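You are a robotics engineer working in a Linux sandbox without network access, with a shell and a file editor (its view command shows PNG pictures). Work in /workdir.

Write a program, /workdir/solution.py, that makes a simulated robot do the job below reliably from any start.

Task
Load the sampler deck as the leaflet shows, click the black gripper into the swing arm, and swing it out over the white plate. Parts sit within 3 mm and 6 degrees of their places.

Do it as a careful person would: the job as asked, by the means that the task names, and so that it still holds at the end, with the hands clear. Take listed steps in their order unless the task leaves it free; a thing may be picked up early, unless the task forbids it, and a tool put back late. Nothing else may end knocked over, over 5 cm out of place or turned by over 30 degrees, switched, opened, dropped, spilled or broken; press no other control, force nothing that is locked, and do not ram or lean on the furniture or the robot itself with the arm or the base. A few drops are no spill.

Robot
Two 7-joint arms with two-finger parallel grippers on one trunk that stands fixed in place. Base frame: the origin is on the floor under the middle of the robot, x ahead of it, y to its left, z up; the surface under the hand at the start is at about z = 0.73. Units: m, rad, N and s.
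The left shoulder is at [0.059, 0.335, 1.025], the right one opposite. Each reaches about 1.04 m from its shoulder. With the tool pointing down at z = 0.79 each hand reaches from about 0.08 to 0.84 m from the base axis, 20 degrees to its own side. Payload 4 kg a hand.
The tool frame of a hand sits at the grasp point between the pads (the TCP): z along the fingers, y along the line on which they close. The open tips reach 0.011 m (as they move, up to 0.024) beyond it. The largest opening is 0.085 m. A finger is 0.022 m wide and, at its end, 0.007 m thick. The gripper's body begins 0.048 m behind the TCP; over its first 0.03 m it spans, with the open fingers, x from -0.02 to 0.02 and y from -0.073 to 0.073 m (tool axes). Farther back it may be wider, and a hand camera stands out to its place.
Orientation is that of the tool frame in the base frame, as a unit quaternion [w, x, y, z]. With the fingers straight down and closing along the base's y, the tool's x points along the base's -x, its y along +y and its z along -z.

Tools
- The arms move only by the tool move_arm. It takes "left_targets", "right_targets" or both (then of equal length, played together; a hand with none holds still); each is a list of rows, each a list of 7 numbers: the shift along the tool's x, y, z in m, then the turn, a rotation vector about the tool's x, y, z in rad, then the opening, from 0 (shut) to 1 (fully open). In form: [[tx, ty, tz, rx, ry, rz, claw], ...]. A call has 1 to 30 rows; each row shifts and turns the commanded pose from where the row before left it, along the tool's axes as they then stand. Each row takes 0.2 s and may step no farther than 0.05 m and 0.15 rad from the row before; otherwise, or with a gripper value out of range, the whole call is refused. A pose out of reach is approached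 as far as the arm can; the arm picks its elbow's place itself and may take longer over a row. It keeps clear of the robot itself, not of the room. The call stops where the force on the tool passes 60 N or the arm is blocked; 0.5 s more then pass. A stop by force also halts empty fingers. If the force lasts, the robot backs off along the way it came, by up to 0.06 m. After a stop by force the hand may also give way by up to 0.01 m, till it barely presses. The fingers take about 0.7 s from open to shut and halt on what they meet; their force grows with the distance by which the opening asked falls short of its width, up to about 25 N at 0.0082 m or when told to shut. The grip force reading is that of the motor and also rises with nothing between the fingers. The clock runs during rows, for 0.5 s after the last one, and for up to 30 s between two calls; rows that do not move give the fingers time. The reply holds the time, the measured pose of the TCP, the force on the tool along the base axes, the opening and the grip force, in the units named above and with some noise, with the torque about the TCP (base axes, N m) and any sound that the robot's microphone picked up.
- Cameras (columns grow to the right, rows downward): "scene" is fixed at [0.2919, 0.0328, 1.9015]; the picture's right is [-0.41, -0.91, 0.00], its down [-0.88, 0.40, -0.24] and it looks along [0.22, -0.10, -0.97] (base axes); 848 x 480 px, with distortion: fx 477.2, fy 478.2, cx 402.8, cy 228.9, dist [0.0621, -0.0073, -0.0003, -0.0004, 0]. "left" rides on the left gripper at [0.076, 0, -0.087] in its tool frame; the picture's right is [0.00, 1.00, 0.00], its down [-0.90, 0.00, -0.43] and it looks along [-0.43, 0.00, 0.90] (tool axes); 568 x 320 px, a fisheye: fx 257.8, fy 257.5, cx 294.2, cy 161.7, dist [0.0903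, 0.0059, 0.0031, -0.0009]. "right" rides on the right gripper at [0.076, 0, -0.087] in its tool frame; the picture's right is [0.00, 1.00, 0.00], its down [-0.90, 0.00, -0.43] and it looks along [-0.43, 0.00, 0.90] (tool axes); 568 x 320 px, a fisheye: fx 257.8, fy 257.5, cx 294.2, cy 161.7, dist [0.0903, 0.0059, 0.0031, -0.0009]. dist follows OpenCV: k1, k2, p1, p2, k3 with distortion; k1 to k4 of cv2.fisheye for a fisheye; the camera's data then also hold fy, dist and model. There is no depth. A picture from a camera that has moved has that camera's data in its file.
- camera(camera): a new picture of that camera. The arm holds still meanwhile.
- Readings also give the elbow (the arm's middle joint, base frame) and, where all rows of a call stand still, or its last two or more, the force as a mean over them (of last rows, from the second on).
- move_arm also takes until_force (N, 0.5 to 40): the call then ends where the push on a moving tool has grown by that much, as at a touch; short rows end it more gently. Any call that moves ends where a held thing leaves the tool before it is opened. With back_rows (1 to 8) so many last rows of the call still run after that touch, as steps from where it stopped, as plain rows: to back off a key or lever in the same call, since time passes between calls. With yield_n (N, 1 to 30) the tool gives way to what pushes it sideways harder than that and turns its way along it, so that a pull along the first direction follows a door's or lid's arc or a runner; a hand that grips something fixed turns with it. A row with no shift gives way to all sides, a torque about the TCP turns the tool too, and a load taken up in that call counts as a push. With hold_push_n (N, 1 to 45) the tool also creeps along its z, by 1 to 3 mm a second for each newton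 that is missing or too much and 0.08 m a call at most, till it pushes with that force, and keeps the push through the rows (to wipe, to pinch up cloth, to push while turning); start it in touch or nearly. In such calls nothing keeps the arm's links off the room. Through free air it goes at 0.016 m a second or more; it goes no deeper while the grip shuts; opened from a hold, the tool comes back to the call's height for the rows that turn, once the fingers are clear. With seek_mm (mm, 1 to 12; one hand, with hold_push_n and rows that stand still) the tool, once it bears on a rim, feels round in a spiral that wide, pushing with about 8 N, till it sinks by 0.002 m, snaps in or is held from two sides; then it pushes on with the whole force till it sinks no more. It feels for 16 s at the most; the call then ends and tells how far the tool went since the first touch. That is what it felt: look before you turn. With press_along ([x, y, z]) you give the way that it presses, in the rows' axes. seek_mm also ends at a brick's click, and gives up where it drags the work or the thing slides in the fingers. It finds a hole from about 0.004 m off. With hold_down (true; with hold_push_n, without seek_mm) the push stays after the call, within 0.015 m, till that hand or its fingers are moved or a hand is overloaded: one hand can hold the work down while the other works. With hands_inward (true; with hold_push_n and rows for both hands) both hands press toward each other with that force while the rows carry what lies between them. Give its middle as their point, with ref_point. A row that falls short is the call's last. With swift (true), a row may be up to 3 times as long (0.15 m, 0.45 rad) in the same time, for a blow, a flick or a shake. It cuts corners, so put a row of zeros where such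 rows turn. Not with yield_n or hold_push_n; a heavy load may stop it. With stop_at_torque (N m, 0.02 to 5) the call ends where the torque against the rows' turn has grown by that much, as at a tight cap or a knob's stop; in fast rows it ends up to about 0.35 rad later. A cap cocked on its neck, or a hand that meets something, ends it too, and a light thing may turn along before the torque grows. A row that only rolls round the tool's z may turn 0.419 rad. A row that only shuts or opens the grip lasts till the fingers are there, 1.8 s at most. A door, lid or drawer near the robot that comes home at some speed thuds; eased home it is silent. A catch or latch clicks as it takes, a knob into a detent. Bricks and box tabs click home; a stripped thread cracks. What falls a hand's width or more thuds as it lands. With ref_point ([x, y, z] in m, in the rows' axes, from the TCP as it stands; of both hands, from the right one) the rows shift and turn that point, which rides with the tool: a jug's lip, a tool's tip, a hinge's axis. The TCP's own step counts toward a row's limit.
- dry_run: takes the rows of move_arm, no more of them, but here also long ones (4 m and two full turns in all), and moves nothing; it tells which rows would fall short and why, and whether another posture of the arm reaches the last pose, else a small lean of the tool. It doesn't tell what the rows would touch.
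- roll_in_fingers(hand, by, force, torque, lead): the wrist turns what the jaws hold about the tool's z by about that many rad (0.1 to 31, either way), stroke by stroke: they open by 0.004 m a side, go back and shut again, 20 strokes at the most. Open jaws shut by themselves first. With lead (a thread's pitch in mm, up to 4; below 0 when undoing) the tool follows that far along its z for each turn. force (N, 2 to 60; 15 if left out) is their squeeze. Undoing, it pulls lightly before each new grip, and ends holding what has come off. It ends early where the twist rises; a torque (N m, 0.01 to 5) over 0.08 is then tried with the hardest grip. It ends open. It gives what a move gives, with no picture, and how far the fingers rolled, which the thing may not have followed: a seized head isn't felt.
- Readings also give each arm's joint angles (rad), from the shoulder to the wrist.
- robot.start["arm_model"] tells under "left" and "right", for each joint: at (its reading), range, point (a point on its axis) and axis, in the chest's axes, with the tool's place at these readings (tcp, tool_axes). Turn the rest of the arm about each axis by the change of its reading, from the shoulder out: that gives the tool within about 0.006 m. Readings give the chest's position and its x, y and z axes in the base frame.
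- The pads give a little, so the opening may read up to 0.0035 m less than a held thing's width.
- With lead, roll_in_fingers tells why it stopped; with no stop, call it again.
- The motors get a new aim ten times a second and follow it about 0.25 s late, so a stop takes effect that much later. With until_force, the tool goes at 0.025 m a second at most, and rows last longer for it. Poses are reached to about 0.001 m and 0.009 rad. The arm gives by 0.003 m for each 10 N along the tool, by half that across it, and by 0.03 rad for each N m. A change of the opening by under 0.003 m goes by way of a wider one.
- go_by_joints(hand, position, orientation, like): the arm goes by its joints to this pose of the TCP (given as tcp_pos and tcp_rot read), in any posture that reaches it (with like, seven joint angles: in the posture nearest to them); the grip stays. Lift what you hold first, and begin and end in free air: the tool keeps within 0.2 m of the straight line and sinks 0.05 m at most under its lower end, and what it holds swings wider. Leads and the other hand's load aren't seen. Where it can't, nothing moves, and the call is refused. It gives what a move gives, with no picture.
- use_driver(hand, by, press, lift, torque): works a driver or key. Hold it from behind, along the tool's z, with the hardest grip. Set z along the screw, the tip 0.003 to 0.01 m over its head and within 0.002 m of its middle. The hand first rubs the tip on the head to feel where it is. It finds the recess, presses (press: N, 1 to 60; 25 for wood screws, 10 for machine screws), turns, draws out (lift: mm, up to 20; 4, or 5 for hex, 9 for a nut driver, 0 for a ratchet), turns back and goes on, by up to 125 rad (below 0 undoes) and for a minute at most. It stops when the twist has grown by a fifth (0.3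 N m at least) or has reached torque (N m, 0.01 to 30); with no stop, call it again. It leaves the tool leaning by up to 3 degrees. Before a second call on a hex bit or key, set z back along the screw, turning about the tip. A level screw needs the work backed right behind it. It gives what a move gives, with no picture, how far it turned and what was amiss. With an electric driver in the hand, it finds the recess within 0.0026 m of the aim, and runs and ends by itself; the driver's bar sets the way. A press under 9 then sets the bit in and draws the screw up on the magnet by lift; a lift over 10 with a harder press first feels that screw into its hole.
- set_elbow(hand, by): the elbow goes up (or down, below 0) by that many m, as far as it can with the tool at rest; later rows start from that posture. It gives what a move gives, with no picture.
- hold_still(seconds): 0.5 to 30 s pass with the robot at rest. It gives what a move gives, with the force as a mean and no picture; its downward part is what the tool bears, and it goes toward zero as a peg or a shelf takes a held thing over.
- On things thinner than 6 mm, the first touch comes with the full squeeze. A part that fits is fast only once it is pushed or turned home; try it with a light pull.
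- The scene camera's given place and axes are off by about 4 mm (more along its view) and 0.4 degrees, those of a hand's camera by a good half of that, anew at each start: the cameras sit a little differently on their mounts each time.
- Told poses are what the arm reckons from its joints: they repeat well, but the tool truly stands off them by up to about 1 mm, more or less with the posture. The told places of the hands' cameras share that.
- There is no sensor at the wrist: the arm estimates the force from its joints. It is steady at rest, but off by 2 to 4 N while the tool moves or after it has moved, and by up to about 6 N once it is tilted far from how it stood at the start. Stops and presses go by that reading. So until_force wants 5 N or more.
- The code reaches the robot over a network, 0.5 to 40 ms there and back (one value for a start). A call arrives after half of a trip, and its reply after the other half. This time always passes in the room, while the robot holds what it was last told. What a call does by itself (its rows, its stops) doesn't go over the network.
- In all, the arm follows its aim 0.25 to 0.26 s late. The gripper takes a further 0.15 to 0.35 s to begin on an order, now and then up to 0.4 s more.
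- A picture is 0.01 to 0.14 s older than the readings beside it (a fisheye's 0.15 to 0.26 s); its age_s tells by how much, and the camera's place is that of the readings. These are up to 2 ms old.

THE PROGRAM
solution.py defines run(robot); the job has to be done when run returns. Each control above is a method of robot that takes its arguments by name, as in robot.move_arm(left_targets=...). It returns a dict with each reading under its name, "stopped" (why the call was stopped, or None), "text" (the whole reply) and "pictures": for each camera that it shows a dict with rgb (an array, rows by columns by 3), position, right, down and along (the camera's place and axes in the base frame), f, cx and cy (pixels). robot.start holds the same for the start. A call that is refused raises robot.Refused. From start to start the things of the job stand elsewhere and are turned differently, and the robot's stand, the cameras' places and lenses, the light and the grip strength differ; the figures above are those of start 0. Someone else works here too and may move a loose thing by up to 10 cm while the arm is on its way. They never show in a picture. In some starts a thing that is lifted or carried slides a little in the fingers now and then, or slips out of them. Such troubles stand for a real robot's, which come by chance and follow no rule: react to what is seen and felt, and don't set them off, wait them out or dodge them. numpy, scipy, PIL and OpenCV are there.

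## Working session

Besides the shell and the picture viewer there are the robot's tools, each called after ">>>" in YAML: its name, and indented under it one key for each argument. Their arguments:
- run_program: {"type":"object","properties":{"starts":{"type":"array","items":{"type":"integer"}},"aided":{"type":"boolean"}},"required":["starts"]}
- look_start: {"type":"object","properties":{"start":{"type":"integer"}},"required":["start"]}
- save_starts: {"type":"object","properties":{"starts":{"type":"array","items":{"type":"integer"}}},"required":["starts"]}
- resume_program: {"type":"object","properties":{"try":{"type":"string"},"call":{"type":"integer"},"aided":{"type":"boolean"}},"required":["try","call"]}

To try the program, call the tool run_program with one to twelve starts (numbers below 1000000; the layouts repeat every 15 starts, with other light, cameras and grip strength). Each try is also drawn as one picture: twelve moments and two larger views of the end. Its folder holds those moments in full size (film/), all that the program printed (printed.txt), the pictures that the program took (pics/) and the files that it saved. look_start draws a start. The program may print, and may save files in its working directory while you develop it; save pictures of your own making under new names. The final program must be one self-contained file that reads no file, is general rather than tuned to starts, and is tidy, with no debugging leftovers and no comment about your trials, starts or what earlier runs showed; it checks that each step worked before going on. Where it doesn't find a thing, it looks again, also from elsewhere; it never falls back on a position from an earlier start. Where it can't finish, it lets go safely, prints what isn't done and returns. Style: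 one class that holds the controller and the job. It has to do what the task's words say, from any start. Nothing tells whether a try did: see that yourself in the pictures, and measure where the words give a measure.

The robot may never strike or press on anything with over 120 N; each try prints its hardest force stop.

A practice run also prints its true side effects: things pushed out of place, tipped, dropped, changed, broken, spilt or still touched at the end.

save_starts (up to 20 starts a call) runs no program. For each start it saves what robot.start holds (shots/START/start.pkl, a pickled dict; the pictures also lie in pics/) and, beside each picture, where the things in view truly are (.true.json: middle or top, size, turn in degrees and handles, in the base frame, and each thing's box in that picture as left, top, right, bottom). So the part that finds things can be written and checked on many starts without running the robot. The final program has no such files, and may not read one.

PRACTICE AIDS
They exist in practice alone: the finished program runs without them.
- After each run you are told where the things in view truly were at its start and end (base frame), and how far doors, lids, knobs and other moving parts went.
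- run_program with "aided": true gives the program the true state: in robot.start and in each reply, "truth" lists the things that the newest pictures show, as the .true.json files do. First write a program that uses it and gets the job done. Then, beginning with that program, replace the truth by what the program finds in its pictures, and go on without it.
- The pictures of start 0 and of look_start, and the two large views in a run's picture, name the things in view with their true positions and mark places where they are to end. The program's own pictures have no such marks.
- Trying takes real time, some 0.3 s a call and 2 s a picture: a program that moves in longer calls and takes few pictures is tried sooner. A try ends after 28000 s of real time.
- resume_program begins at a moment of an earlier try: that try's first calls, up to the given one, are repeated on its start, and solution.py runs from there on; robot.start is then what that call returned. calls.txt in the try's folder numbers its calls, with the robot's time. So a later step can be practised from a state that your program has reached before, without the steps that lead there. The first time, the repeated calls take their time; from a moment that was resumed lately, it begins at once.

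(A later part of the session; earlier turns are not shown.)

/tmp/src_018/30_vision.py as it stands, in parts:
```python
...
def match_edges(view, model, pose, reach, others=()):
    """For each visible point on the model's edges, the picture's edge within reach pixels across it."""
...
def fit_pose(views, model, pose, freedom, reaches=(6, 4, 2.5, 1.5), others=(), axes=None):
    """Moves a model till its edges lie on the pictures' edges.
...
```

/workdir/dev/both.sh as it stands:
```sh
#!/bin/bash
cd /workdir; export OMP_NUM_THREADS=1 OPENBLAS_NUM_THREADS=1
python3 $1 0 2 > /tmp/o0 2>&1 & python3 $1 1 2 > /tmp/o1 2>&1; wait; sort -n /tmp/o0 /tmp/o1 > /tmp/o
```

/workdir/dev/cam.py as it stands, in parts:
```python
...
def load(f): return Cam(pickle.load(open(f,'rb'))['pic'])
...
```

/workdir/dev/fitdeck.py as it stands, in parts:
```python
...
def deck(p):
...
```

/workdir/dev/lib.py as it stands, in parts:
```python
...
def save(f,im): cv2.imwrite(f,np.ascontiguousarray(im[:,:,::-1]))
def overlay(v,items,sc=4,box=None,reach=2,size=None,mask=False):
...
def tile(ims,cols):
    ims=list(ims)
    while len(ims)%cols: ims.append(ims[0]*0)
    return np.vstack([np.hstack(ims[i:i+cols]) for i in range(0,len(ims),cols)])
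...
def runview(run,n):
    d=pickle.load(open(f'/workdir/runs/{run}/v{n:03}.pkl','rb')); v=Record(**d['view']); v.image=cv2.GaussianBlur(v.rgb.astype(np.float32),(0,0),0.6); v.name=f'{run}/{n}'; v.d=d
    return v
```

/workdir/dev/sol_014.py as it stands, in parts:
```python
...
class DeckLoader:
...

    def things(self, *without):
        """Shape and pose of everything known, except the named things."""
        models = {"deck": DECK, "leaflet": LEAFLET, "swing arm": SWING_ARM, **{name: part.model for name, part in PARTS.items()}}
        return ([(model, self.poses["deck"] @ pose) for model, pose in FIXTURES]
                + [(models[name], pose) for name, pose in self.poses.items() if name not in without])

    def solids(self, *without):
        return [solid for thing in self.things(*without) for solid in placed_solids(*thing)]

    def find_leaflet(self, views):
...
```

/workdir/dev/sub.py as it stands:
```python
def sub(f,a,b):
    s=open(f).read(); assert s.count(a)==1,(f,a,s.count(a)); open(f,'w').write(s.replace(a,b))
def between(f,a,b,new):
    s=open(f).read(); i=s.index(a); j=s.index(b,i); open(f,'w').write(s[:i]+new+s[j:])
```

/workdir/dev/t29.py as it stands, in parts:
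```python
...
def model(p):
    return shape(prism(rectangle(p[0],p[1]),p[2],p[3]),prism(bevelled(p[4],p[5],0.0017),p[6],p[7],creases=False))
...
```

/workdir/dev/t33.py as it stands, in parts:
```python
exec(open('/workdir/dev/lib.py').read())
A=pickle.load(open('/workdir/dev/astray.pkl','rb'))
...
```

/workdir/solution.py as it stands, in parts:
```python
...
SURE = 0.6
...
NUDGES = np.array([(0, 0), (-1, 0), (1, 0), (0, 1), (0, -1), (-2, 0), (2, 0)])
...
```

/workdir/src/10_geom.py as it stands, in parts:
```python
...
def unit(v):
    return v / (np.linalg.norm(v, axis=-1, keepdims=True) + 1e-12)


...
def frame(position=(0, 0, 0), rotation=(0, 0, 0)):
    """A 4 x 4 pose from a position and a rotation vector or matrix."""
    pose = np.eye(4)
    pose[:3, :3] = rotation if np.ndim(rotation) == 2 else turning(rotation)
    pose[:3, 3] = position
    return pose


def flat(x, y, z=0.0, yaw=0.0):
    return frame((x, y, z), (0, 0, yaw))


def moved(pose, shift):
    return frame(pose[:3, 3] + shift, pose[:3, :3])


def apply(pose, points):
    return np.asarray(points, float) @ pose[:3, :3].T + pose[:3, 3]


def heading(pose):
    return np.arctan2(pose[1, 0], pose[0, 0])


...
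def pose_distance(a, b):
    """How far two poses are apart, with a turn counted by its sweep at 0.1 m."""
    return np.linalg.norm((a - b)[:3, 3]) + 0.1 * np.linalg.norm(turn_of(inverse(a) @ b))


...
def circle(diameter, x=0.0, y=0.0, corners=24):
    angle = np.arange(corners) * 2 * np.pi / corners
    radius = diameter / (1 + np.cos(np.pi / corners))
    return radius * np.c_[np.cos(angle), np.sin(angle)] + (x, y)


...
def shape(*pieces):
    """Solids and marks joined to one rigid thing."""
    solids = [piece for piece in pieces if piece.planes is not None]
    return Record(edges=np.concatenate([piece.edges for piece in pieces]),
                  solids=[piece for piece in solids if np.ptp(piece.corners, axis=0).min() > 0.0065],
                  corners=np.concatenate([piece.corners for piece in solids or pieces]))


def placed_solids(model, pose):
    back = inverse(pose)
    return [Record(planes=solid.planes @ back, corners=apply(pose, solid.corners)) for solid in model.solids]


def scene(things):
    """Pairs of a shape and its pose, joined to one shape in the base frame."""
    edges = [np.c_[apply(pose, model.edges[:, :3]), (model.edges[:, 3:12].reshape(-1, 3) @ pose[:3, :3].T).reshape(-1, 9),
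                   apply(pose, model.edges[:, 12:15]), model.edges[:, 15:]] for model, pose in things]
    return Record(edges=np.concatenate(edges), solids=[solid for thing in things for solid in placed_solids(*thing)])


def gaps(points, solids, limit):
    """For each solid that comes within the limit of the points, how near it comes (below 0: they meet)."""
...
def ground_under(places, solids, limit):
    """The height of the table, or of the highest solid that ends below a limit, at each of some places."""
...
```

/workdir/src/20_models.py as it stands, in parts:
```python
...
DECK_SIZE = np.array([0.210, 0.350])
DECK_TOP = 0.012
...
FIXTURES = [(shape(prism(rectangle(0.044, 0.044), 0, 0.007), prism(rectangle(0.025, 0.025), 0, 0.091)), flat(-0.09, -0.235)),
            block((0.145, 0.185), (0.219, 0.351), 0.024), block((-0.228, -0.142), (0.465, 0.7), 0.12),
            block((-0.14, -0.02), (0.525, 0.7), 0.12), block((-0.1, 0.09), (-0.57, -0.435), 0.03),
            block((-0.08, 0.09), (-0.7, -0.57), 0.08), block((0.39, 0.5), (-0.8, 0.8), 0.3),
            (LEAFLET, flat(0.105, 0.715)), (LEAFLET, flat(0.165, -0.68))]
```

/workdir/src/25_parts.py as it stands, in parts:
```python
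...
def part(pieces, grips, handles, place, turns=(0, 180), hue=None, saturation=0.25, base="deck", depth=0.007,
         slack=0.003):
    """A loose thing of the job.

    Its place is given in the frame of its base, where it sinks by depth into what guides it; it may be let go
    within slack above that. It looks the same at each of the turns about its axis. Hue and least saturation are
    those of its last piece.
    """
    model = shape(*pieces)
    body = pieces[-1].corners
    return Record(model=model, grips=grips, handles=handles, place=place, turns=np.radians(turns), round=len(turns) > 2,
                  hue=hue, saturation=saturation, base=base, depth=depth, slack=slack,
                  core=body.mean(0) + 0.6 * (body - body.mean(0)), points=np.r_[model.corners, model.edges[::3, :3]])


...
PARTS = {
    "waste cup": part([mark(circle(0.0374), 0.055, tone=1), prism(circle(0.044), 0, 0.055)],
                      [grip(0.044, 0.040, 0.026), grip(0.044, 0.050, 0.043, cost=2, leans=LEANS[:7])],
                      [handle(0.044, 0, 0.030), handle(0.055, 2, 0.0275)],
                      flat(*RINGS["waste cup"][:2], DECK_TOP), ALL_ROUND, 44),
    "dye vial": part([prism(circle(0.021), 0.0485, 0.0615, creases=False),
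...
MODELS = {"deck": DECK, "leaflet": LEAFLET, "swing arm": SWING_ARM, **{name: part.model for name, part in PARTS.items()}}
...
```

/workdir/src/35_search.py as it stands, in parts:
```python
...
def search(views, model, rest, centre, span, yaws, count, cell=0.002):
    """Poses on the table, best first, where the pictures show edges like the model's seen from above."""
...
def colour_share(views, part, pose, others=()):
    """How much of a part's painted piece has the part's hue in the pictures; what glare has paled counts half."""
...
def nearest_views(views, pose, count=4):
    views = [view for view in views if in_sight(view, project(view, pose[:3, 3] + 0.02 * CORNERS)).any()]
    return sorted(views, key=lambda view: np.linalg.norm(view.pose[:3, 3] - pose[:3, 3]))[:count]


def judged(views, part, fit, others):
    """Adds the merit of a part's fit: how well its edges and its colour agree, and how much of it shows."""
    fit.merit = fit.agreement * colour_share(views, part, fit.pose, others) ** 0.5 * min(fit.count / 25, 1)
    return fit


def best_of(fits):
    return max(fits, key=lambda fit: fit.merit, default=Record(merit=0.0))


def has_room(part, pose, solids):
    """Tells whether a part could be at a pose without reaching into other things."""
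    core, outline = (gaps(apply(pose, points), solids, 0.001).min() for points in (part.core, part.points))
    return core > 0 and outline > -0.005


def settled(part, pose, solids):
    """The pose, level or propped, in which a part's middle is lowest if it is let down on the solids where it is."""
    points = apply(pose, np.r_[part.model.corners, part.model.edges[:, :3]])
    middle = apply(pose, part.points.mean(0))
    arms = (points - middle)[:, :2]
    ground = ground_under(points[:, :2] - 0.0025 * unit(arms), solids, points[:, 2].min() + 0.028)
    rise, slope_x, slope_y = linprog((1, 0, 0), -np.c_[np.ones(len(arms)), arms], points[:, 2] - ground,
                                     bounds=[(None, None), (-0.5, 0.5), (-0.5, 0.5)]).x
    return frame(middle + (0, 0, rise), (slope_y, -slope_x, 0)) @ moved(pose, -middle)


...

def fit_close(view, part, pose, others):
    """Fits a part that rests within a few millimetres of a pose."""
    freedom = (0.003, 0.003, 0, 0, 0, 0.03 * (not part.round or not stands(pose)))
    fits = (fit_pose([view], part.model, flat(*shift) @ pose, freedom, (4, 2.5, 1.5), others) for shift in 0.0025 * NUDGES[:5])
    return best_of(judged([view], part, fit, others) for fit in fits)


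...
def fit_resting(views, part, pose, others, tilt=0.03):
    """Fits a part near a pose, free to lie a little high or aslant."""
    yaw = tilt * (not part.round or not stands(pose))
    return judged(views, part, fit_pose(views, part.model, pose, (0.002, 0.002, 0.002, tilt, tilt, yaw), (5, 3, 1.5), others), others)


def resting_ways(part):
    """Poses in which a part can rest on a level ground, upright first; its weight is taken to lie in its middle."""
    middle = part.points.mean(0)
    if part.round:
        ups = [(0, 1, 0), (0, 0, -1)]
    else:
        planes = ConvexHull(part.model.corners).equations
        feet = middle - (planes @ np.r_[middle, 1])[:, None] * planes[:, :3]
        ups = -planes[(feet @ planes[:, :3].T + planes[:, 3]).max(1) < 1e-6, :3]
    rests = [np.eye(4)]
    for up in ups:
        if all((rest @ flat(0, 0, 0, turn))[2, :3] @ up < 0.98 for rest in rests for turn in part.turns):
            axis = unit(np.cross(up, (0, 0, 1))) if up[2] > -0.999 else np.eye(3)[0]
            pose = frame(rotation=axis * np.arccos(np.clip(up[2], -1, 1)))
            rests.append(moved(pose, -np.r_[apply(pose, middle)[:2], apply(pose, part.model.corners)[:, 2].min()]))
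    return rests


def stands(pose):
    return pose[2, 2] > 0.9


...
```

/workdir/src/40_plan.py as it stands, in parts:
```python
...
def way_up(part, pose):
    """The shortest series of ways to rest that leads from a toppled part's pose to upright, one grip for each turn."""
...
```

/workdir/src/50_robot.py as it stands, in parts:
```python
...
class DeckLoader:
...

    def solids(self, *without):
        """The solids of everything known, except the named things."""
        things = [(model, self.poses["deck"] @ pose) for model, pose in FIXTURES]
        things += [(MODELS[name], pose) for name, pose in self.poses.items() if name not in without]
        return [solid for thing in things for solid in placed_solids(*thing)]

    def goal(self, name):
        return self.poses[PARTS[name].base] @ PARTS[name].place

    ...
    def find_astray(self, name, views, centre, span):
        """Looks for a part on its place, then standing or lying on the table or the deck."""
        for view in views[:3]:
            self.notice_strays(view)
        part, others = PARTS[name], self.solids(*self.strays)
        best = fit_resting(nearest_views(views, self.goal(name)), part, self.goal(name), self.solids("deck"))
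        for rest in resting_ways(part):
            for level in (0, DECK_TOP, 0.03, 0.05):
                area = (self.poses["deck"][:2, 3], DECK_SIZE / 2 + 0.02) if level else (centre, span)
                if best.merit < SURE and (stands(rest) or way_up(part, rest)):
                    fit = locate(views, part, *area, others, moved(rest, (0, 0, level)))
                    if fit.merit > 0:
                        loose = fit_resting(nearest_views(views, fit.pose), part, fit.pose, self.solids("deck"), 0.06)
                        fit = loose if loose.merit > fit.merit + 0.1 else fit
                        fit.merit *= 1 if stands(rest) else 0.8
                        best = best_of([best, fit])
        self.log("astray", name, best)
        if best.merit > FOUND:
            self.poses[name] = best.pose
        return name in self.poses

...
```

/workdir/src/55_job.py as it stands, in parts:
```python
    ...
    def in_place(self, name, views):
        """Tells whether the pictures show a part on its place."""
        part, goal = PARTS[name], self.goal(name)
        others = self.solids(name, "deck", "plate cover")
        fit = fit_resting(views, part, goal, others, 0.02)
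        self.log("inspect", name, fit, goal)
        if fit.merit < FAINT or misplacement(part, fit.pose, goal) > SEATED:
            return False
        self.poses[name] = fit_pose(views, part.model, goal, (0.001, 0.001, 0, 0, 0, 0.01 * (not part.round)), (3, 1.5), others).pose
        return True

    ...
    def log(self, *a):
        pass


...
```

```bash
cd /workdir && cat > /tmp/e.py <<'E'
exec(open('dev/sub.py').read())
f='src/25_parts.py'
sub(f,"    body = pieces[-1].corners\n","""    body = pieces[-1].corners
    middle = np.average([solid.corners.mean(0) for solid in model.solids], 0,
                        [np.ptp(solid.corners, axis=0).prod() for solid in model.solids])
""")
sub(f,"depth=depth, slack=slack,\n","depth=depth, slack=slack, middle=middle,\n")
f='src/35_search.py'
between(f,"def settled(","def fit_close(",'''def settled(part, pose, solids, step):
    """The pose in which a part comes to rest, level or propped on solids that stand up to a step above its foot."""
    points, middle = apply(pose, np.r_[part.model.corners, part.model.edges[:, :3]]), apply(pose, part.middle)
    arms = (points - middle)[:, :2]
    ground = ground_under(points[:, :2] - 0.0025 * unit(arms), solids, points[:, 2].min() + step)
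    rise, slope_x, slope_y = linprog((1, 0, 0), -np.c_[np.ones(len(arms)), arms], points[:, 2] - ground,
                                     bounds=[(None, None), (-0.5, 0.5), (-0.5, 0.5)]).x
    return frame(middle + (0, 0, rise), (slope_y, -slope_x, 0)) @ moved(pose, -middle)


def fallen_poses(part, pose, solids):
    """The poses near a level one in which a part could have come to rest."""
    level, propped = (settled(part, pose, solids, step) for step in (0.002, 0.028))
    return [rest for rest in [level] + [propped] * (pose_distance(level, propped) > 0.003)
            if abs(apply(rest - pose, part.middle)[2]) < 0.014]


def locate(views, part, centre, span, others, rest=None):
    """The best fit of a part within span of the centre: upright on the table, or fallen and near a way to rest."""
    fallen, rest = rest is not None, np.eye(4) if rest is None else rest
    alike = len(part.turns) if abs(rest[2, 2]) > 0.99 else 1
    yaws = [0] if alike > 2 else np.radians(np.arange(0, 360 / alike, 4))
    freedom = (0.004, 0.004, 0, 0, 0, 0.05 * (len(yaws) > 1))
    fits = []
    for guess in search(views, part.model, rest, centre, span, yaws, 40):
        near = nearest_views(views, guess.pose)
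        for pose in fallen_poses(part, guess.pose, others) if fallen else [guess.pose]:
            if has_room(part, pose, others) and colour_share(near, part, pose, others) > 0.3:
                fits.append(judged(near, part, fit_pose(near, part.model, pose, freedom, (3, 2, 1.5), others), others))
        if len(fits) >= 5:
            break
    return best_of(fits)


''')
E
python3 /tmp/e.py; cat > /tmp/t.py <<'E'
exec(open('/workdir/dev/lib.py').read())
import inspect
src=open('/workdir/src/35_search.py').read(); i=src.index('def resting_ways'); j=src.index('def stands')
exec(src[i:j].replace('resting_ways','rw2').replace('part.points.mean(0)','part.middle'))
for n,p in PARTS.items():
    print(n,p.middle,p.points.mean(0)); 
    for f in (resting_ways,rw2): print('   ',[np.round(r[2,:3],2).tolist() for r in f(p)[1:]])
E
python3 /tmp/t.py | grep -A2 -E 'gripper|cover|rack|vial'; python3 dev/t33.py = 40 47 72 74 63 38
```

```text
dye vial [-0.    -0.     0.026] [-0.     -0.      0.0398]
    [[0.0, 1.0, 0.0], [0.0, 0.0, -1.0]]
    [[0.0, 1.0, 0.0], [0.0, 0.0, -1.0]]
--
tip rack [0.     0.     0.0248] [0.0001 0.0001 0.0394]
    [[0.0, 1.0, 0.0], [1.0, 0.0, 0.0], [-0.0, 0.88, -0.48], [0.0, 0.0, -1.0]]
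    [[0.0, 1.0, 0.0], [1.0, 0.0, 0.0], [-0.92, 0.0, -0.38], [0.0, 0.0, -1.0]]
--
plate cover [0.    0.    0.005] [-0.0001  0.0001  0.0072]
    [[0.0, -1.0, 0.0], [-0.0, 0.43, -0.9], [-1.0, 0.0, 0.0], [0.0, 0.0, -1.0]]
    [[0.0, -1.0, 0.0], [-0.0, 0.43, -0.9], [-1.0, 0.0, 0.0], [0.0, 0.0, -1.0]]
black gripper [0.0026 0.     0.0682] [ 0.0082 -0.0002  0.0534]
    [[-0.28, 0.93, -0.24], [-0.28, -0.93, -0.24], [-0.61, 0.79, 0.08], [-0.61, -0.79, 0.08], [1.0, 0.0, 0.0], [0.0, 0.0, -1.0], [-0.47, 0.0, -0.88], [-0.0, 0.96, -0.28], [-0.88, 0.0, 0.47], [-0.0, -0.96, -0.28]]
    [[1.0, 0.0, 0.0], [0.0, 0.0, -1.0], [-0.47, 0.0, -0.88], [-0.0, 0.96, -0.28], [-0.88, 0.0, 0.47], [-0.0, -0.96, -0.28]]Traceback (most recent call last):
  File "/workdir/dev/t33.py", line 9, in <module>
    t0=time.time(); L.find_astray(name,V,a['centre'],(0.17,0.17)); f=got[0]; t0=time.time()-t0
                    ~~~~~~~~~~~~~^^^^^^^^^^^^^^^^^^^^^^^^^^^^^^^^
  File "<string>", line 1365, in find_astray
  File "<string>", line 751, in locate
  File "<string>", line 738, in fallen_poses
TypeError: can't multiply sequence by non-int of type 'numpy.bool'
```

View /workdir/v/a.png

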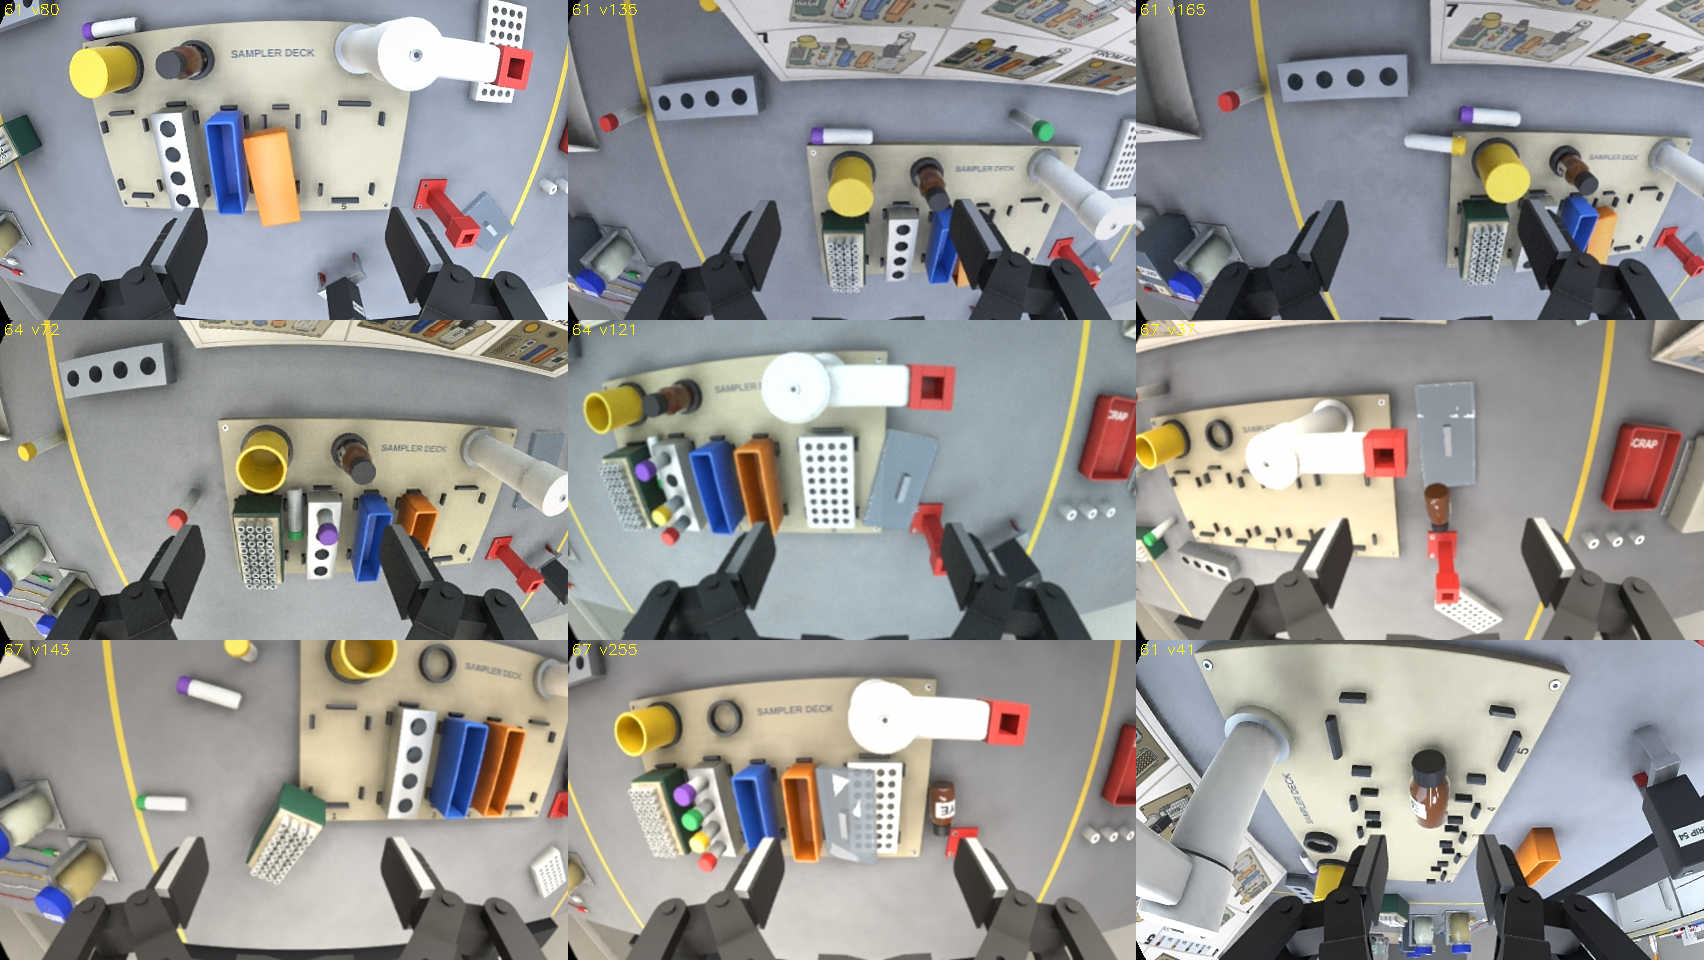

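```bash
cd /workdir && cat > /tmp/e.py <<'E'
exec(open('dev/sub.py').read())
f='src/35_search.py'
sub(f,'''    return [rest for rest in [level] + [propped] * (pose_distance(level, propped) > 0.003)
            if abs(apply(rest - pose, part.middle)[2]) < 0.014]
''','''    rests = [level, propped] if pose_distance(level, propped) > 0.003 else [level]
    return [rest for rest in rests if abs(apply(rest - pose, part.middle)[2]) < 0.014]
''')
sub(f,'''upright first; its weight is taken to lie in its middle."""
    middle = part.points.mean(0)
''','''upright first."""
    middle = part.middle
''')
E
python3 /tmp/e.py; rm v/a.png; python3 dev/t33.py = 40 47 72 74 63 38
```

```text
40 03161 202 plate cover ? m 0.48 tilt   0 [ 0.428 -0.357  0.74 ] 2s 
47 03162 134 black gripper ok m 0.62 tilt   0 true   0 err 0 13s 
72 03167 182 tip rack ok m 0.33 tilt  90 true  90 err 2 7s 
74 03167 256 plate cover MISS m 0.21 tilt   8 true  19 err 133 2s ['dye vial']
63 03167 66 dye vial ok m 0.40 tilt 101 true 104 err 2 5s 
38 03161 166 yellow tube ? m 0.49 tilt  76 [0.668 0.182 0.746] 6s 
```

View /workdir/v/a.png

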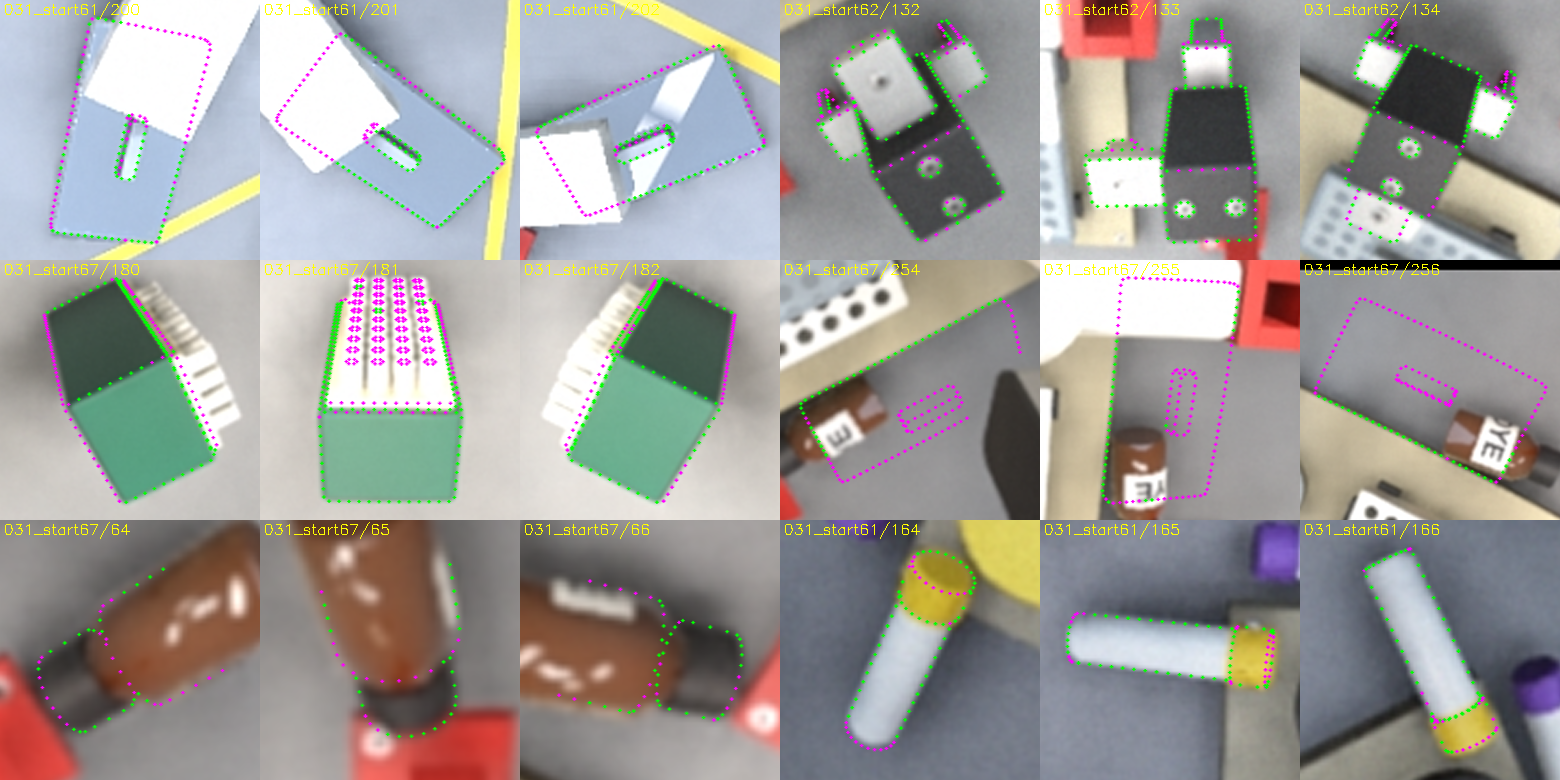

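```bash
cd /workdir && cat > /tmp/t.py <<'E'
exec(open('/workdir/dev/lib.py').read())
A=pickle.load(open('/workdir/dev/astray.pkl','rb')); a=A[74]; V=[runview(a['run'],k) for k in range(a['n']-2,a['n']+1)]; part=PARTS[a['name']]
L=object.__new__(DeckLoader); L.poses=dict(V[-1].d['poses']); others=L.solids(); print(a['truth'])
for lev in (0.03,0.04,0.05):
  G=search(V,part.model,flat(0,0,lev),L.poses['deck'][:2,3],DECK_SIZE/2+0.02,np.radians(np.arange(0,180,4)),40)
  for i,g in enumerate(G):
    if np.linalg.norm(g.pose[:2,3]-a['truth']['centre'][:2])<0.015:
        print(lev,i,g.pose[:3,3],np.degrees(heading(g.pose)),g.score)
        for p in [settled(part,g.pose,others,0.028)]:
            f=fit_resting(V,part,p,others,0.06)
            print('   ',p[:3,3],np.degrees(np.arccos(p[2,2])),has_room(part,p,others),colour_share(V,part,p,others),'fit',f.pose[:3,3],np.degrees(np.arccos(f.pose[2,2])),f.agreement,f.merit)
p=flat(0.537,-0.096,0.766,np.radians(1))@frame(rotation=(np.radians(19),0,0))@flat(0,0,-0.011)
f=fit_resting(V,part,p,others,0.06); print(p[:3,3],f.agreement,f.merit,colour_share(V,part,f.pose,others))
save('/workdir/v/a.png',tile([overlay(v,[(part.model,f.pose)],size=330) for v in V],3))
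E
python3 /tmp/t.py
```

```text
{'name': 'plate cover', 'centre': [0.537, -0.096, 0.766], 'size': [0.059, 0.113, 0.022], 'yaw': 91.0, 'tilt': 19, 'foot_top_z': [0.742, 0.79]}
0.03 5 [ 0.5366 -0.0973  0.76  ] 0.0 0.37896594
    [ 0.537  -0.0987  0.7542] 16.991923211574488 False 0.8863636363636364 fit [ 0.5367 -0.0994  0.7571] 16.944577870560565 0.6034053713077943 0.5724405977136731
0.04 7 [ 0.5386 -0.0953  0.77  ] 0.0 0.38186327
    [ 0.539  -0.0967  0.7543] 17.23913186894919 False 0.8863636363636364 fit [ 0.5367 -0.0993  0.757 ] 16.96764547439865 0.6094682021518497 0.578192304074334
0.05 16 [ 0.5386 -0.0833  0.78  ] 0.0 0.2786065
    [ 0.5386 -0.0813  0.7722] 23.86933640608007 True 0.4782608695652174 fit [ 0.5378 -0.0797  0.7723] 22.97793591088147 0.24927520392098282 0.201935994894329
0.05 17 [ 0.5386 -0.0933  0.78  ] 0.0 0.2760402
    [ 0.5386 -0.0913  0.772 ] 23.881266082763666 True 0.64 fit [ 0.538  -0.091   0.7709] 24.205303291872816 0.2422060618587755 0.19071324382093902
[ 0.5369 -0.0924  0.7556] 0.3219658211889018 0.2362583218065324 0.5384615384615384
```

```bash
cd /workdir && cat > /tmp/e.py <<'E'
exec(open('dev/sub.py').read())
f='src/35_search.py'
sub(f,'''    core, outline = (gaps(apply(pose, points), solids, 0.001).min() for points in (part.core, part.points))
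    return core > 0 and outline > -0.005
''','''    return gaps(apply(pose, np.r_[part.core, part.points]), solids, 0.001).min() > -0.005
''')
E
python3 /tmp/e.py; dev/both.sh dev/t33.py; grep -v ' ok ' /tmp/o | grep -v 03161; grep -c ' ok ' /tmp/o; grep -E 'cup|cover' /tmp/o
```

```text
17 02963 80 black gripper WRONG m 0.30 tilt  29 true  90 err 627 12s 
44 03162 72 green tube MISS m 0.13 tilt 151 true  89 err 418 5s 
71 03167 144 tip rack WRONG m 0.42 tilt 177 true  12 err 203 6s 
61
4 02649 87 plate cover ok m 0.53 tilt   0 true   0 err 1 2s 
5 02650 20 waste cup ok m 0.83 tilt   0 true   0 err 1 1s 
8 02654 20 waste cup ok m 0.74 tilt   0 true   0 err 1 0s 
9 02654 25 waste cup ok m 0.55 tilt  90 true  90 err 1 4s ['red tube']
10 02657 70 plate cover ok m 0.43 tilt   0 true   0 err 1 1s 
11 02657 74 plate cover ok m 0.57 tilt   0 true   0 err 1 2s 
13 02949 71 plate cover ok m 0.39 tilt   0 true   0 err 2 2s 
16 02962 69 plate cover ok m 0.41 tilt   0 true   0 err 1 1s 
20 02967 64 plate cover ok m 0.42 tilt   0 true   0 err 2 2s 
21 02968 20 waste cup ok m 0.76 tilt   0 true   0 err 1 1s 
23 03161 21 waste cup ok m 0.68 tilt 180 true 180 err 1 4s ['purple tube']
39 03161 199 assay plate ? m 0.64 tilt 175 [ 0.479 -0.307  0.749] 4s ['plate cover']
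40 03161 202 plate cover ? m 0.48 tilt   0 [ 0.428 -0.357  0.74 ] 2s 
41 03161 220 plate cover ? m 0.58 tilt   0 [ 0.625 -0.263  0.74 ] 2s 
42 03162 21 waste cup ok m 0.50 tilt  90 true  90 err 1 4s 
46 03162 122 plate cover ok m 0.61 tilt   4 true   4 err 1 2s 
48 03164 21 waste cup ok m 0.53 tilt  90 true  90 err 2 4s 
53 03164 122 plate cover ok m 0.52 tilt   7 true  12 err 2 2s 
60 03167 20 waste cup ok m 0.76 tilt   0 true   0 err 2 1s 
61 03167 25 waste cup ok m 0.70 tilt   0 true   0 err 2 5s 
74 03167 256 plate cover ok m 0.57 tilt  17 true  19 err 2 2s ['dye vial']
75 03170 21 waste cup ok m 0.45 tilt   7 true  11 err 4 5s 
76 03170 25 waste cup ok m 0.66 tilt   0 true   0 err 1 5s 
```

```bash
cd /workdir && python3 dev/t33.py = 71 17; cat > /tmp/t.py <<'E'
exec(open('/workdir/dev/lib.py').read())
A=pickle.load(open('/workdir/dev/astray.pkl','rb')); a=A[71]; V=[runview(a['run'],k) for k in range(a['n']-2,a['n']+1)]; part=PARTS[a['name']]
L=object.__new__(DeckLoader); L.poses=dict(V[-1].d['poses']); others=L.solids(); print(a['truth'],L.poses['deck'][:2,3])
for lev in (0,0.012):
  G=search(V,part.model,flat(0,0,lev),a['centre'],(.17,.17),np.radians(np.arange(0,180,4)),40)
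  for i,g in enumerate(G):
    if np.linalg.norm(g.pose[:2,3]-a['truth']['centre'][:2])<0.025:
        print(lev,i,g.pose[:3,3],np.degrees(heading(g.pose)),g.score)
        for p in fallen_poses(part,g.pose,others):
            f=fit_resting(V,part,p,others,0.06)
            print('   ',p[:3,3],np.degrees(np.arccos(p[2,2])),has_room(part,p,others),'fit',f.pose[:3,3],np.degrees(np.arccos(f.pose[2,2])),f.agreement,f.merit)
E
python3 /tmp/t.py
```

```text
71 03167 144 tip rack WRONG m 0.42 tilt 177 true  12 err 203 7s 
17 02963 80 black gripper WRONG m 0.30 tilt  29 true  90 err 627 14s 
{'name': 'tip rack', 'centre': [0.463, 0.183, 0.767], 'size': [0.05, 0.1, 0.055], 'yaw': -116.0, 'tilt': 12, 'foot_top_z': [0.73, 0.805]} [ 0.5736 -0.0103]
0 7 [0.4493 0.1841 0.73  ] 148.0 0.11110891
    [0.4493 0.1841 0.73  ] 8.537736462515939e-07 True fit [0.4506 0.1858 0.7293] 2.322757963662515 0.2802329180386796 0.2802329180386796
    [0.4512 0.1818 0.7367] 6.845426610767463 True fit [0.4539 0.1839 0.7353] 7.390192295993041 0.22572178902675447 0.22572178902675447
0 8 [0.4573 0.1801 0.73  ] 148.0 0.11059105
    [0.4573 0.1801 0.73  ] 8.537736462515939e-07 True fit [0.4591 0.1811 0.7303] 2.6681521143511673 0.2906680256230748 0.2906680256230748
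    [0.459  0.1775 0.7372] 7.237610056010281 True fit [0.4643 0.1792 0.738 ] 9.022637120217588 0.3114099386712184 0.3114099386712184
0 12 [0.4673 0.1901 0.73  ] 148.0 0.09851897
    [0.4673 0.1901 0.73  ] 8.537736462515939e-07 True fit [0.4657 0.1873 0.7299] 3.94757587760806 0.24676219851098066 0.24676219851098066
    [0.4676 0.1865 0.7375] 8.484555912158257 True fit [0.4664 0.1859 0.7386] 8.917637603116331 0.28547132291760025 0.28547132291760025
0 13 [0.4593 0.1961 0.73  ] 148.0 0.09704265
    [0.4593 0.1961 0.73  ] 8.537736462515939e-07 True fit [0.4603 0.1947 0.7312] 1.7748033736039293 0.25330890547092505 0.25330890547092505
    [0.4593 0.1926 0.7371] 8.277311102045832 True fit [0.4601 0.191  0.739 ] 8.40694553639534 0.26378200263224605 0.26378200263224605
0.012 0 [0.4573 0.1841 0.742 ] 152.0 0.1513751
    [0.4585 0.1811 0.7373] 7.541151881617141 True fit [0.4595 0.1826 0.7364] 8.065544564133614 0.3536519283635721 0.3536519283635721
```

View /workdir/v/a.png

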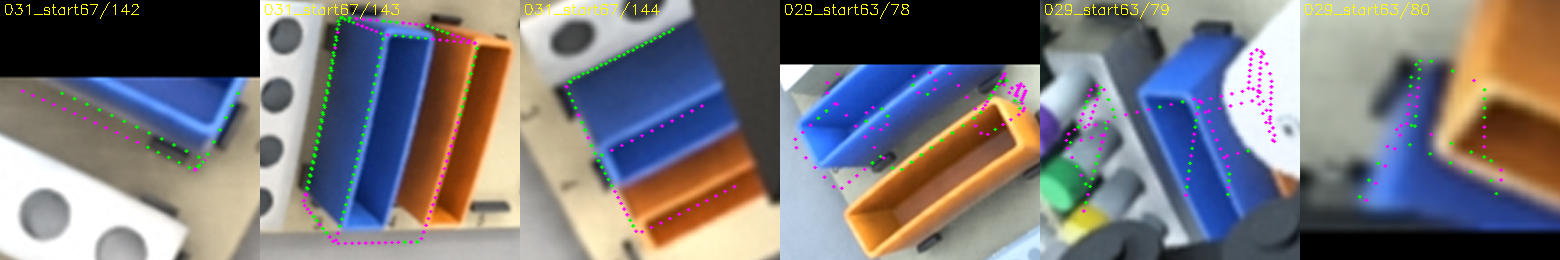

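```bash
cd /workdir && cat > /tmp/e.py <<'E'
exec(open('dev/sub.py').read())
f='src/35_search.py'
sub(f,'''def resting_ways(part):''','''def polished(views, part, fit, others):
    """Tilts and shifts the fit of a fallen part for as long as that clearly betters it."""
    while fit.merit < SURE:
        middle = apply(fit.pose, part.middle)
        steps = [frame(middle + (*shift, 0), (*tilt, 0)) @ frame(-middle)
                 for nudge in NUDGES[:5] for shift, tilt in ((0.004 * nudge, (0, 0)), ((0, 0), 0.08 * nudge))]
        better = best_of(fit_resting(views, part, step @ fit.pose, others, 0.06) for step in steps[1:])
        if better.merit < fit.merit + 0.08:
            break
        fit = better
    return fit


def unexplained(view, known):
    """A view without those of its edges that belong to a known shape."""
    match, taken = match_edges(view, known, np.eye(4), 2), np.zeros(view.clear.shape, np.uint8)
    for pixel in match.target[match.weight > 0.3] if match else ():
        cv2.circle(taken, pixel.round().astype(int), 2, 1, -1)
    return Record(**{**vars(view), "clear": view.clear & (taken == 0)})


def locate_fallen(views, part, centre, span, deck, others):
    """The best fit of a part that stands or lies near a centre, on the deck or on what that holds."""
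    fits = []
    for rest in [rest for rest in resting_ways(part) if stands(rest) or way_up(part, rest)]:
        for level in (0, DECK_TOP, 0.03, 0.05):
            area = (deck[:2, 3], DECK_SIZE / 2 + 0.04) if level else (centre, span)
            fits.append(locate(views, part, *area, others, moved(rest, (0, 0, level))))
        if fits[0].merit > SURE:
            break
    fits = [fit for fit in sorted(fits, key=lambda fit: -fit.merit)[:4] if fit.merit > 0]
    fits = [polished(nearest_views(views, fit.pose), part, fit, others) for fit in fits]
    return max(fits, key=lambda fit: fit.merit * (1 if stands(fit.pose) else 0.8), default=Record(merit=0.0))


def resting_ways(part):''')
f='src/50_robot.py'
between(f,"        part, others = PARTS[name], self.solids(*self.strays)",'        self.log("astray"','''        part, goal = PARTS[name], self.goal(name)
        best = fit_resting(nearest_views(views, goal), part, goal, self.solids("deck"))
        if best.merit < SURE:
            known = scene(self.things(*self.strays))
            views = [unexplained(view, known) for view in views]
            best = best_of([best, locate_fallen(views, part, centre, span, self.poses["deck"], known.solids)])
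''')
between(f,"    def solids(self","    def goal(",'''    def things(self, *without):
        """The shapes and poses of everything known, except the named things."""
        fixtures = [(model, self.poses["deck"] @ pose) for model, pose in FIXTURES]
        return fixtures + [(MODELS[name], pose) for name, pose in self.poses.items() if name not in without]

    def solids(self, *without):
        return [solid for thing in self.things(*without) for solid in placed_solids(*thing)]

''')
E
python3 /tmp/e.py; cp /tmp/o /tmp/o_prev; dev/both.sh dev/t33.py; cat /tmp/o | cut -c1-90 | paste - -
```

```text
0 02649 28 tube block ok m 0.70 tilt   0 true   0 err 1 5s 	1 02649 38 blue trough ok m 0.70 tilt   0 true   0 err 1 7s 
2 02649 48 orange trough ok m 0.65 tilt   0 true   0 err 1 7s 	3 02649 66 green tube ok m 0.58 tilt   0 true   0 err 1 5s 
4 02649 87 plate cover ok m 0.52 tilt   0 true   0 err 1 2s 	5 02650 20 waste cup ok m 0.83 tilt   0 true   0 err 1 2s 
6 02651 29 tube block ok m 0.73 tilt   0 true   0 err 2 2s 	7 02651 37 blue trough ok m 0.67 tilt   1 true   0 err 2 7s 
8 02654 20 waste cup ok m 0.74 tilt   0 true   0 err 1 1s 	9 02654 25 waste cup ok m 0.71 tilt  90 true  90 err 2 6s ['red tube']
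10 02657 70 plate cover ok m 0.43 tilt   0 true   0 err 1 2s 	11 02657 74 plate cover ok m 0.57 tilt   0 true   0 err 1 2s 
12 02949 29 tube block ok m 0.67 tilt   0 true   0 err 1 5s 	13 02949 71 plate cover ok m 0.39 tilt   0 true   0 err 2 2s 
14 02961 36 orange trough ok m 0.76 tilt   0 true   0 err 1 2s 	15 02962 33 blue trough ok m 0.60 tilt   0 true   0 err 1 8s 
16 02962 69 plate cover ok m 0.41 tilt   0 true   0 err 1 2s 	17 02963 80 black gripper WRONG m 0.38 tilt  63 true  90 err 651 13s 
18 02964 46 tip rack ok m 0.77 tilt   0 true   0 err 1 2s 	19 02965 29 tube block ok m 0.71 tilt   0 true   0 err 3 6s 
20 02967 64 plate cover ok m 0.42 tilt   0 true   0 err 2 2s 	21 02968 20 waste cup ok m 0.76 tilt   0 true   0 err 1 2s 
22 02969 74 black gripper ok m 0.61 tilt 106 true 106 err 2 14s 	23 03161 21 waste cup ok m 0.86 tilt 180 true 180 err 1 6s ['purple tube']
24 03161 24 purple tube ok m 0.70 tilt  89 true  89 err 1 6s 	25 03161 33 dye vial ? m 0.61 tilt  89 [ 0.537 -0.09   0.756] 7s 
26 03161 40 green tube ? m 0.67 tilt   0 [ 0.715 -0.074  0.762] 7s 	27 03161 74 orange trough ? m 0.77 tilt  94 [ 0.513 -0.046  0.762] 7s 
28 03161 78 orange trough ? m 0.79 tilt  83 [ 0.526 -0.044  0.761] 8s 	29 03161 81 orange trough ? m 0.83 tilt  83 [ 0.526 -0.044  0.761] 8s 
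30 03161 84 orange trough ? m 0.72 tilt  85 [ 0.527 -0.044  0.761] 8s 	31 03161 87 orange trough ? m 0.82 tilt  83 [ 0.526 -0.044  0.761] 8s 
32 03161 90 orange trough ? m 0.70 tilt  84 [ 0.527 -0.044  0.761] 8s 	33 03161 93 orange trough ? m 0.79 tilt  83 [ 0.526 -0.044  0.761] 8s 
34 03161 99 orange trough ? m 0.72 tilt  83 [ 0.526 -0.044  0.762] 8s 	35 03161 104 tip rack ? m 0.66 tilt 180 [0.554 0.148 0.761] 9s 
36 03161 123 tip rack ? m 0.53 tilt  90 [0.494 0.284 0.78 ] 8s 	37 03161 133 purple tube ? m 0.70 tilt  89 [0.689 0.124 0.739] 7s 
38 03161 166 yellow tube ? m 0.63 tilt  76 [0.668 0.182 0.746] 7s 	39 03161 199 assay plate ? m 0.80 tilt 175 [ 0.479 -0.307  0.749] 6s ['plate cover']
40 03161 202 plate cover ? m 0.48 tilt   0 [ 0.428 -0.357  0.74 ] 2s 	41 03161 220 plate cover ? m 0.58 tilt   0 [ 0.625 -0.263  0.74 ] 2s 
42 03162 21 waste cup ok m 0.68 tilt  90 true  90 err 1 6s 	43 03162 57 purple tube ok m 0.72 tilt  89 true  89 err 2 7s 
44 03162 72 green tube MISS m 0.24 tilt 180 true  89 err 370 7s 	45 03162 99 yellow tube ok m 0.68 tilt  89 true  89 err 1 7s 
46 03162 122 plate cover ok m 0.61 tilt   4 true   4 err 1 3s 	47 03162 134 black gripper ok m 0.64 tilt   0 true   0 err 1 15s 
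48 03164 21 waste cup ok m 0.66 tilt  90 true  90 err 2 6s 	49 03164 33 dye vial ok m 0.51 tilt  89 true  90 err 1 6s 
50 03164 57 tip rack ok m 0.70 tilt   0 true   0 err 1 8s 	51 03164 70 green tube ok m 0.57 tilt  86 true  89 err 2 8s 
52 03164 103 red tube ok m 0.72 tilt  89 true  89 err 0 7s 	53 03164 122 plate cover ok m 0.60 tilt  12 true  12 err 2 3s 
54 03164 187 black gripper ok m 0.56 tilt   0 true   0 err 2 15s 	55 03166 25 dye vial ok m 0.47 tilt  90 true  90 err 0 6s 
56 03166 43 tube block ok m 0.76 tilt   1 true   0 err 2 6s 	57 03166 52 blue trough ok m 0.72 tilt  17 true  18 err 1 9s 
58 03166 79 tip rack ok m 0.75 tilt   0 true   0 err 1 9s 	59 03166 96 yellow tube ok m 0.66 tilt   0 true   0 err 1 6s 
60 03167 20 waste cup ok m 0.76 tilt   0 true   0 err 2 1s 	61 03167 25 waste cup ok m 0.70 tilt   0 true   0 err 2 5s 
62 03167 34 dye vial ok m 0.57 tilt 105 true 105 err 2 6s 	63 03167 66 dye vial ok m 0.47 tilt 101 true 104 err 2 6s 
64 03167 83 tube block ok m 0.67 tilt  15 true  14 err 1 7s 	65 03167 98 blue trough ok m 0.76 tilt   1 true   0 err 1 7s ['green tube', 'purple tube']
66 03167 101 green tube ok m 0.69 tilt  89 true  89 err 1 7s ['purple tube']	67 03167 104 purple tube ok m 0.76 tilt  89 true  89 err 1 7s 
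68 03167 113 orange trough ok m 0.72 tilt  90 true  90 err 1 8s ['green tube']	69 03167 116 green tube ok m 0.71 tilt  89 true  89 err 2 7s 
70 03167 129 orange trough ok m 0.55 tilt 180 true 180 err 1 7s 	71 03167 144 tip rack ok m 0.61 tilt  12 true  12 err 1 8s 
72 03167 182 tip rack ok m 0.41 tilt  90 true  90 err 2 8s 	73 03167 215 tip rack ok m 0.83 tilt 180 true 180 err 2 7s 
74 03167 256 plate cover ok m 0.60 tilt  17 true  19 err 1 2s ['dye vial']	75 03170 21 waste cup ok m 0.77 tilt  11 true  11 err 0 7s 
76 03170 25 waste cup ok m 0.67 tilt   0 true   0 err 1 6s 	77 03170 38 tube block ok m 0.64 tilt   9 true  10 err 1 5s 
78 03170 51 orange trough ok m 0.64 tilt   4 true   4 err 1 8s 	79 03170 64 purple tube ok m 0.66 tilt  89 true  89 err 1 6s 
80 03170 102 black gripper ok m 0.69 tilt   0 true   0 err 0 14s 	
```

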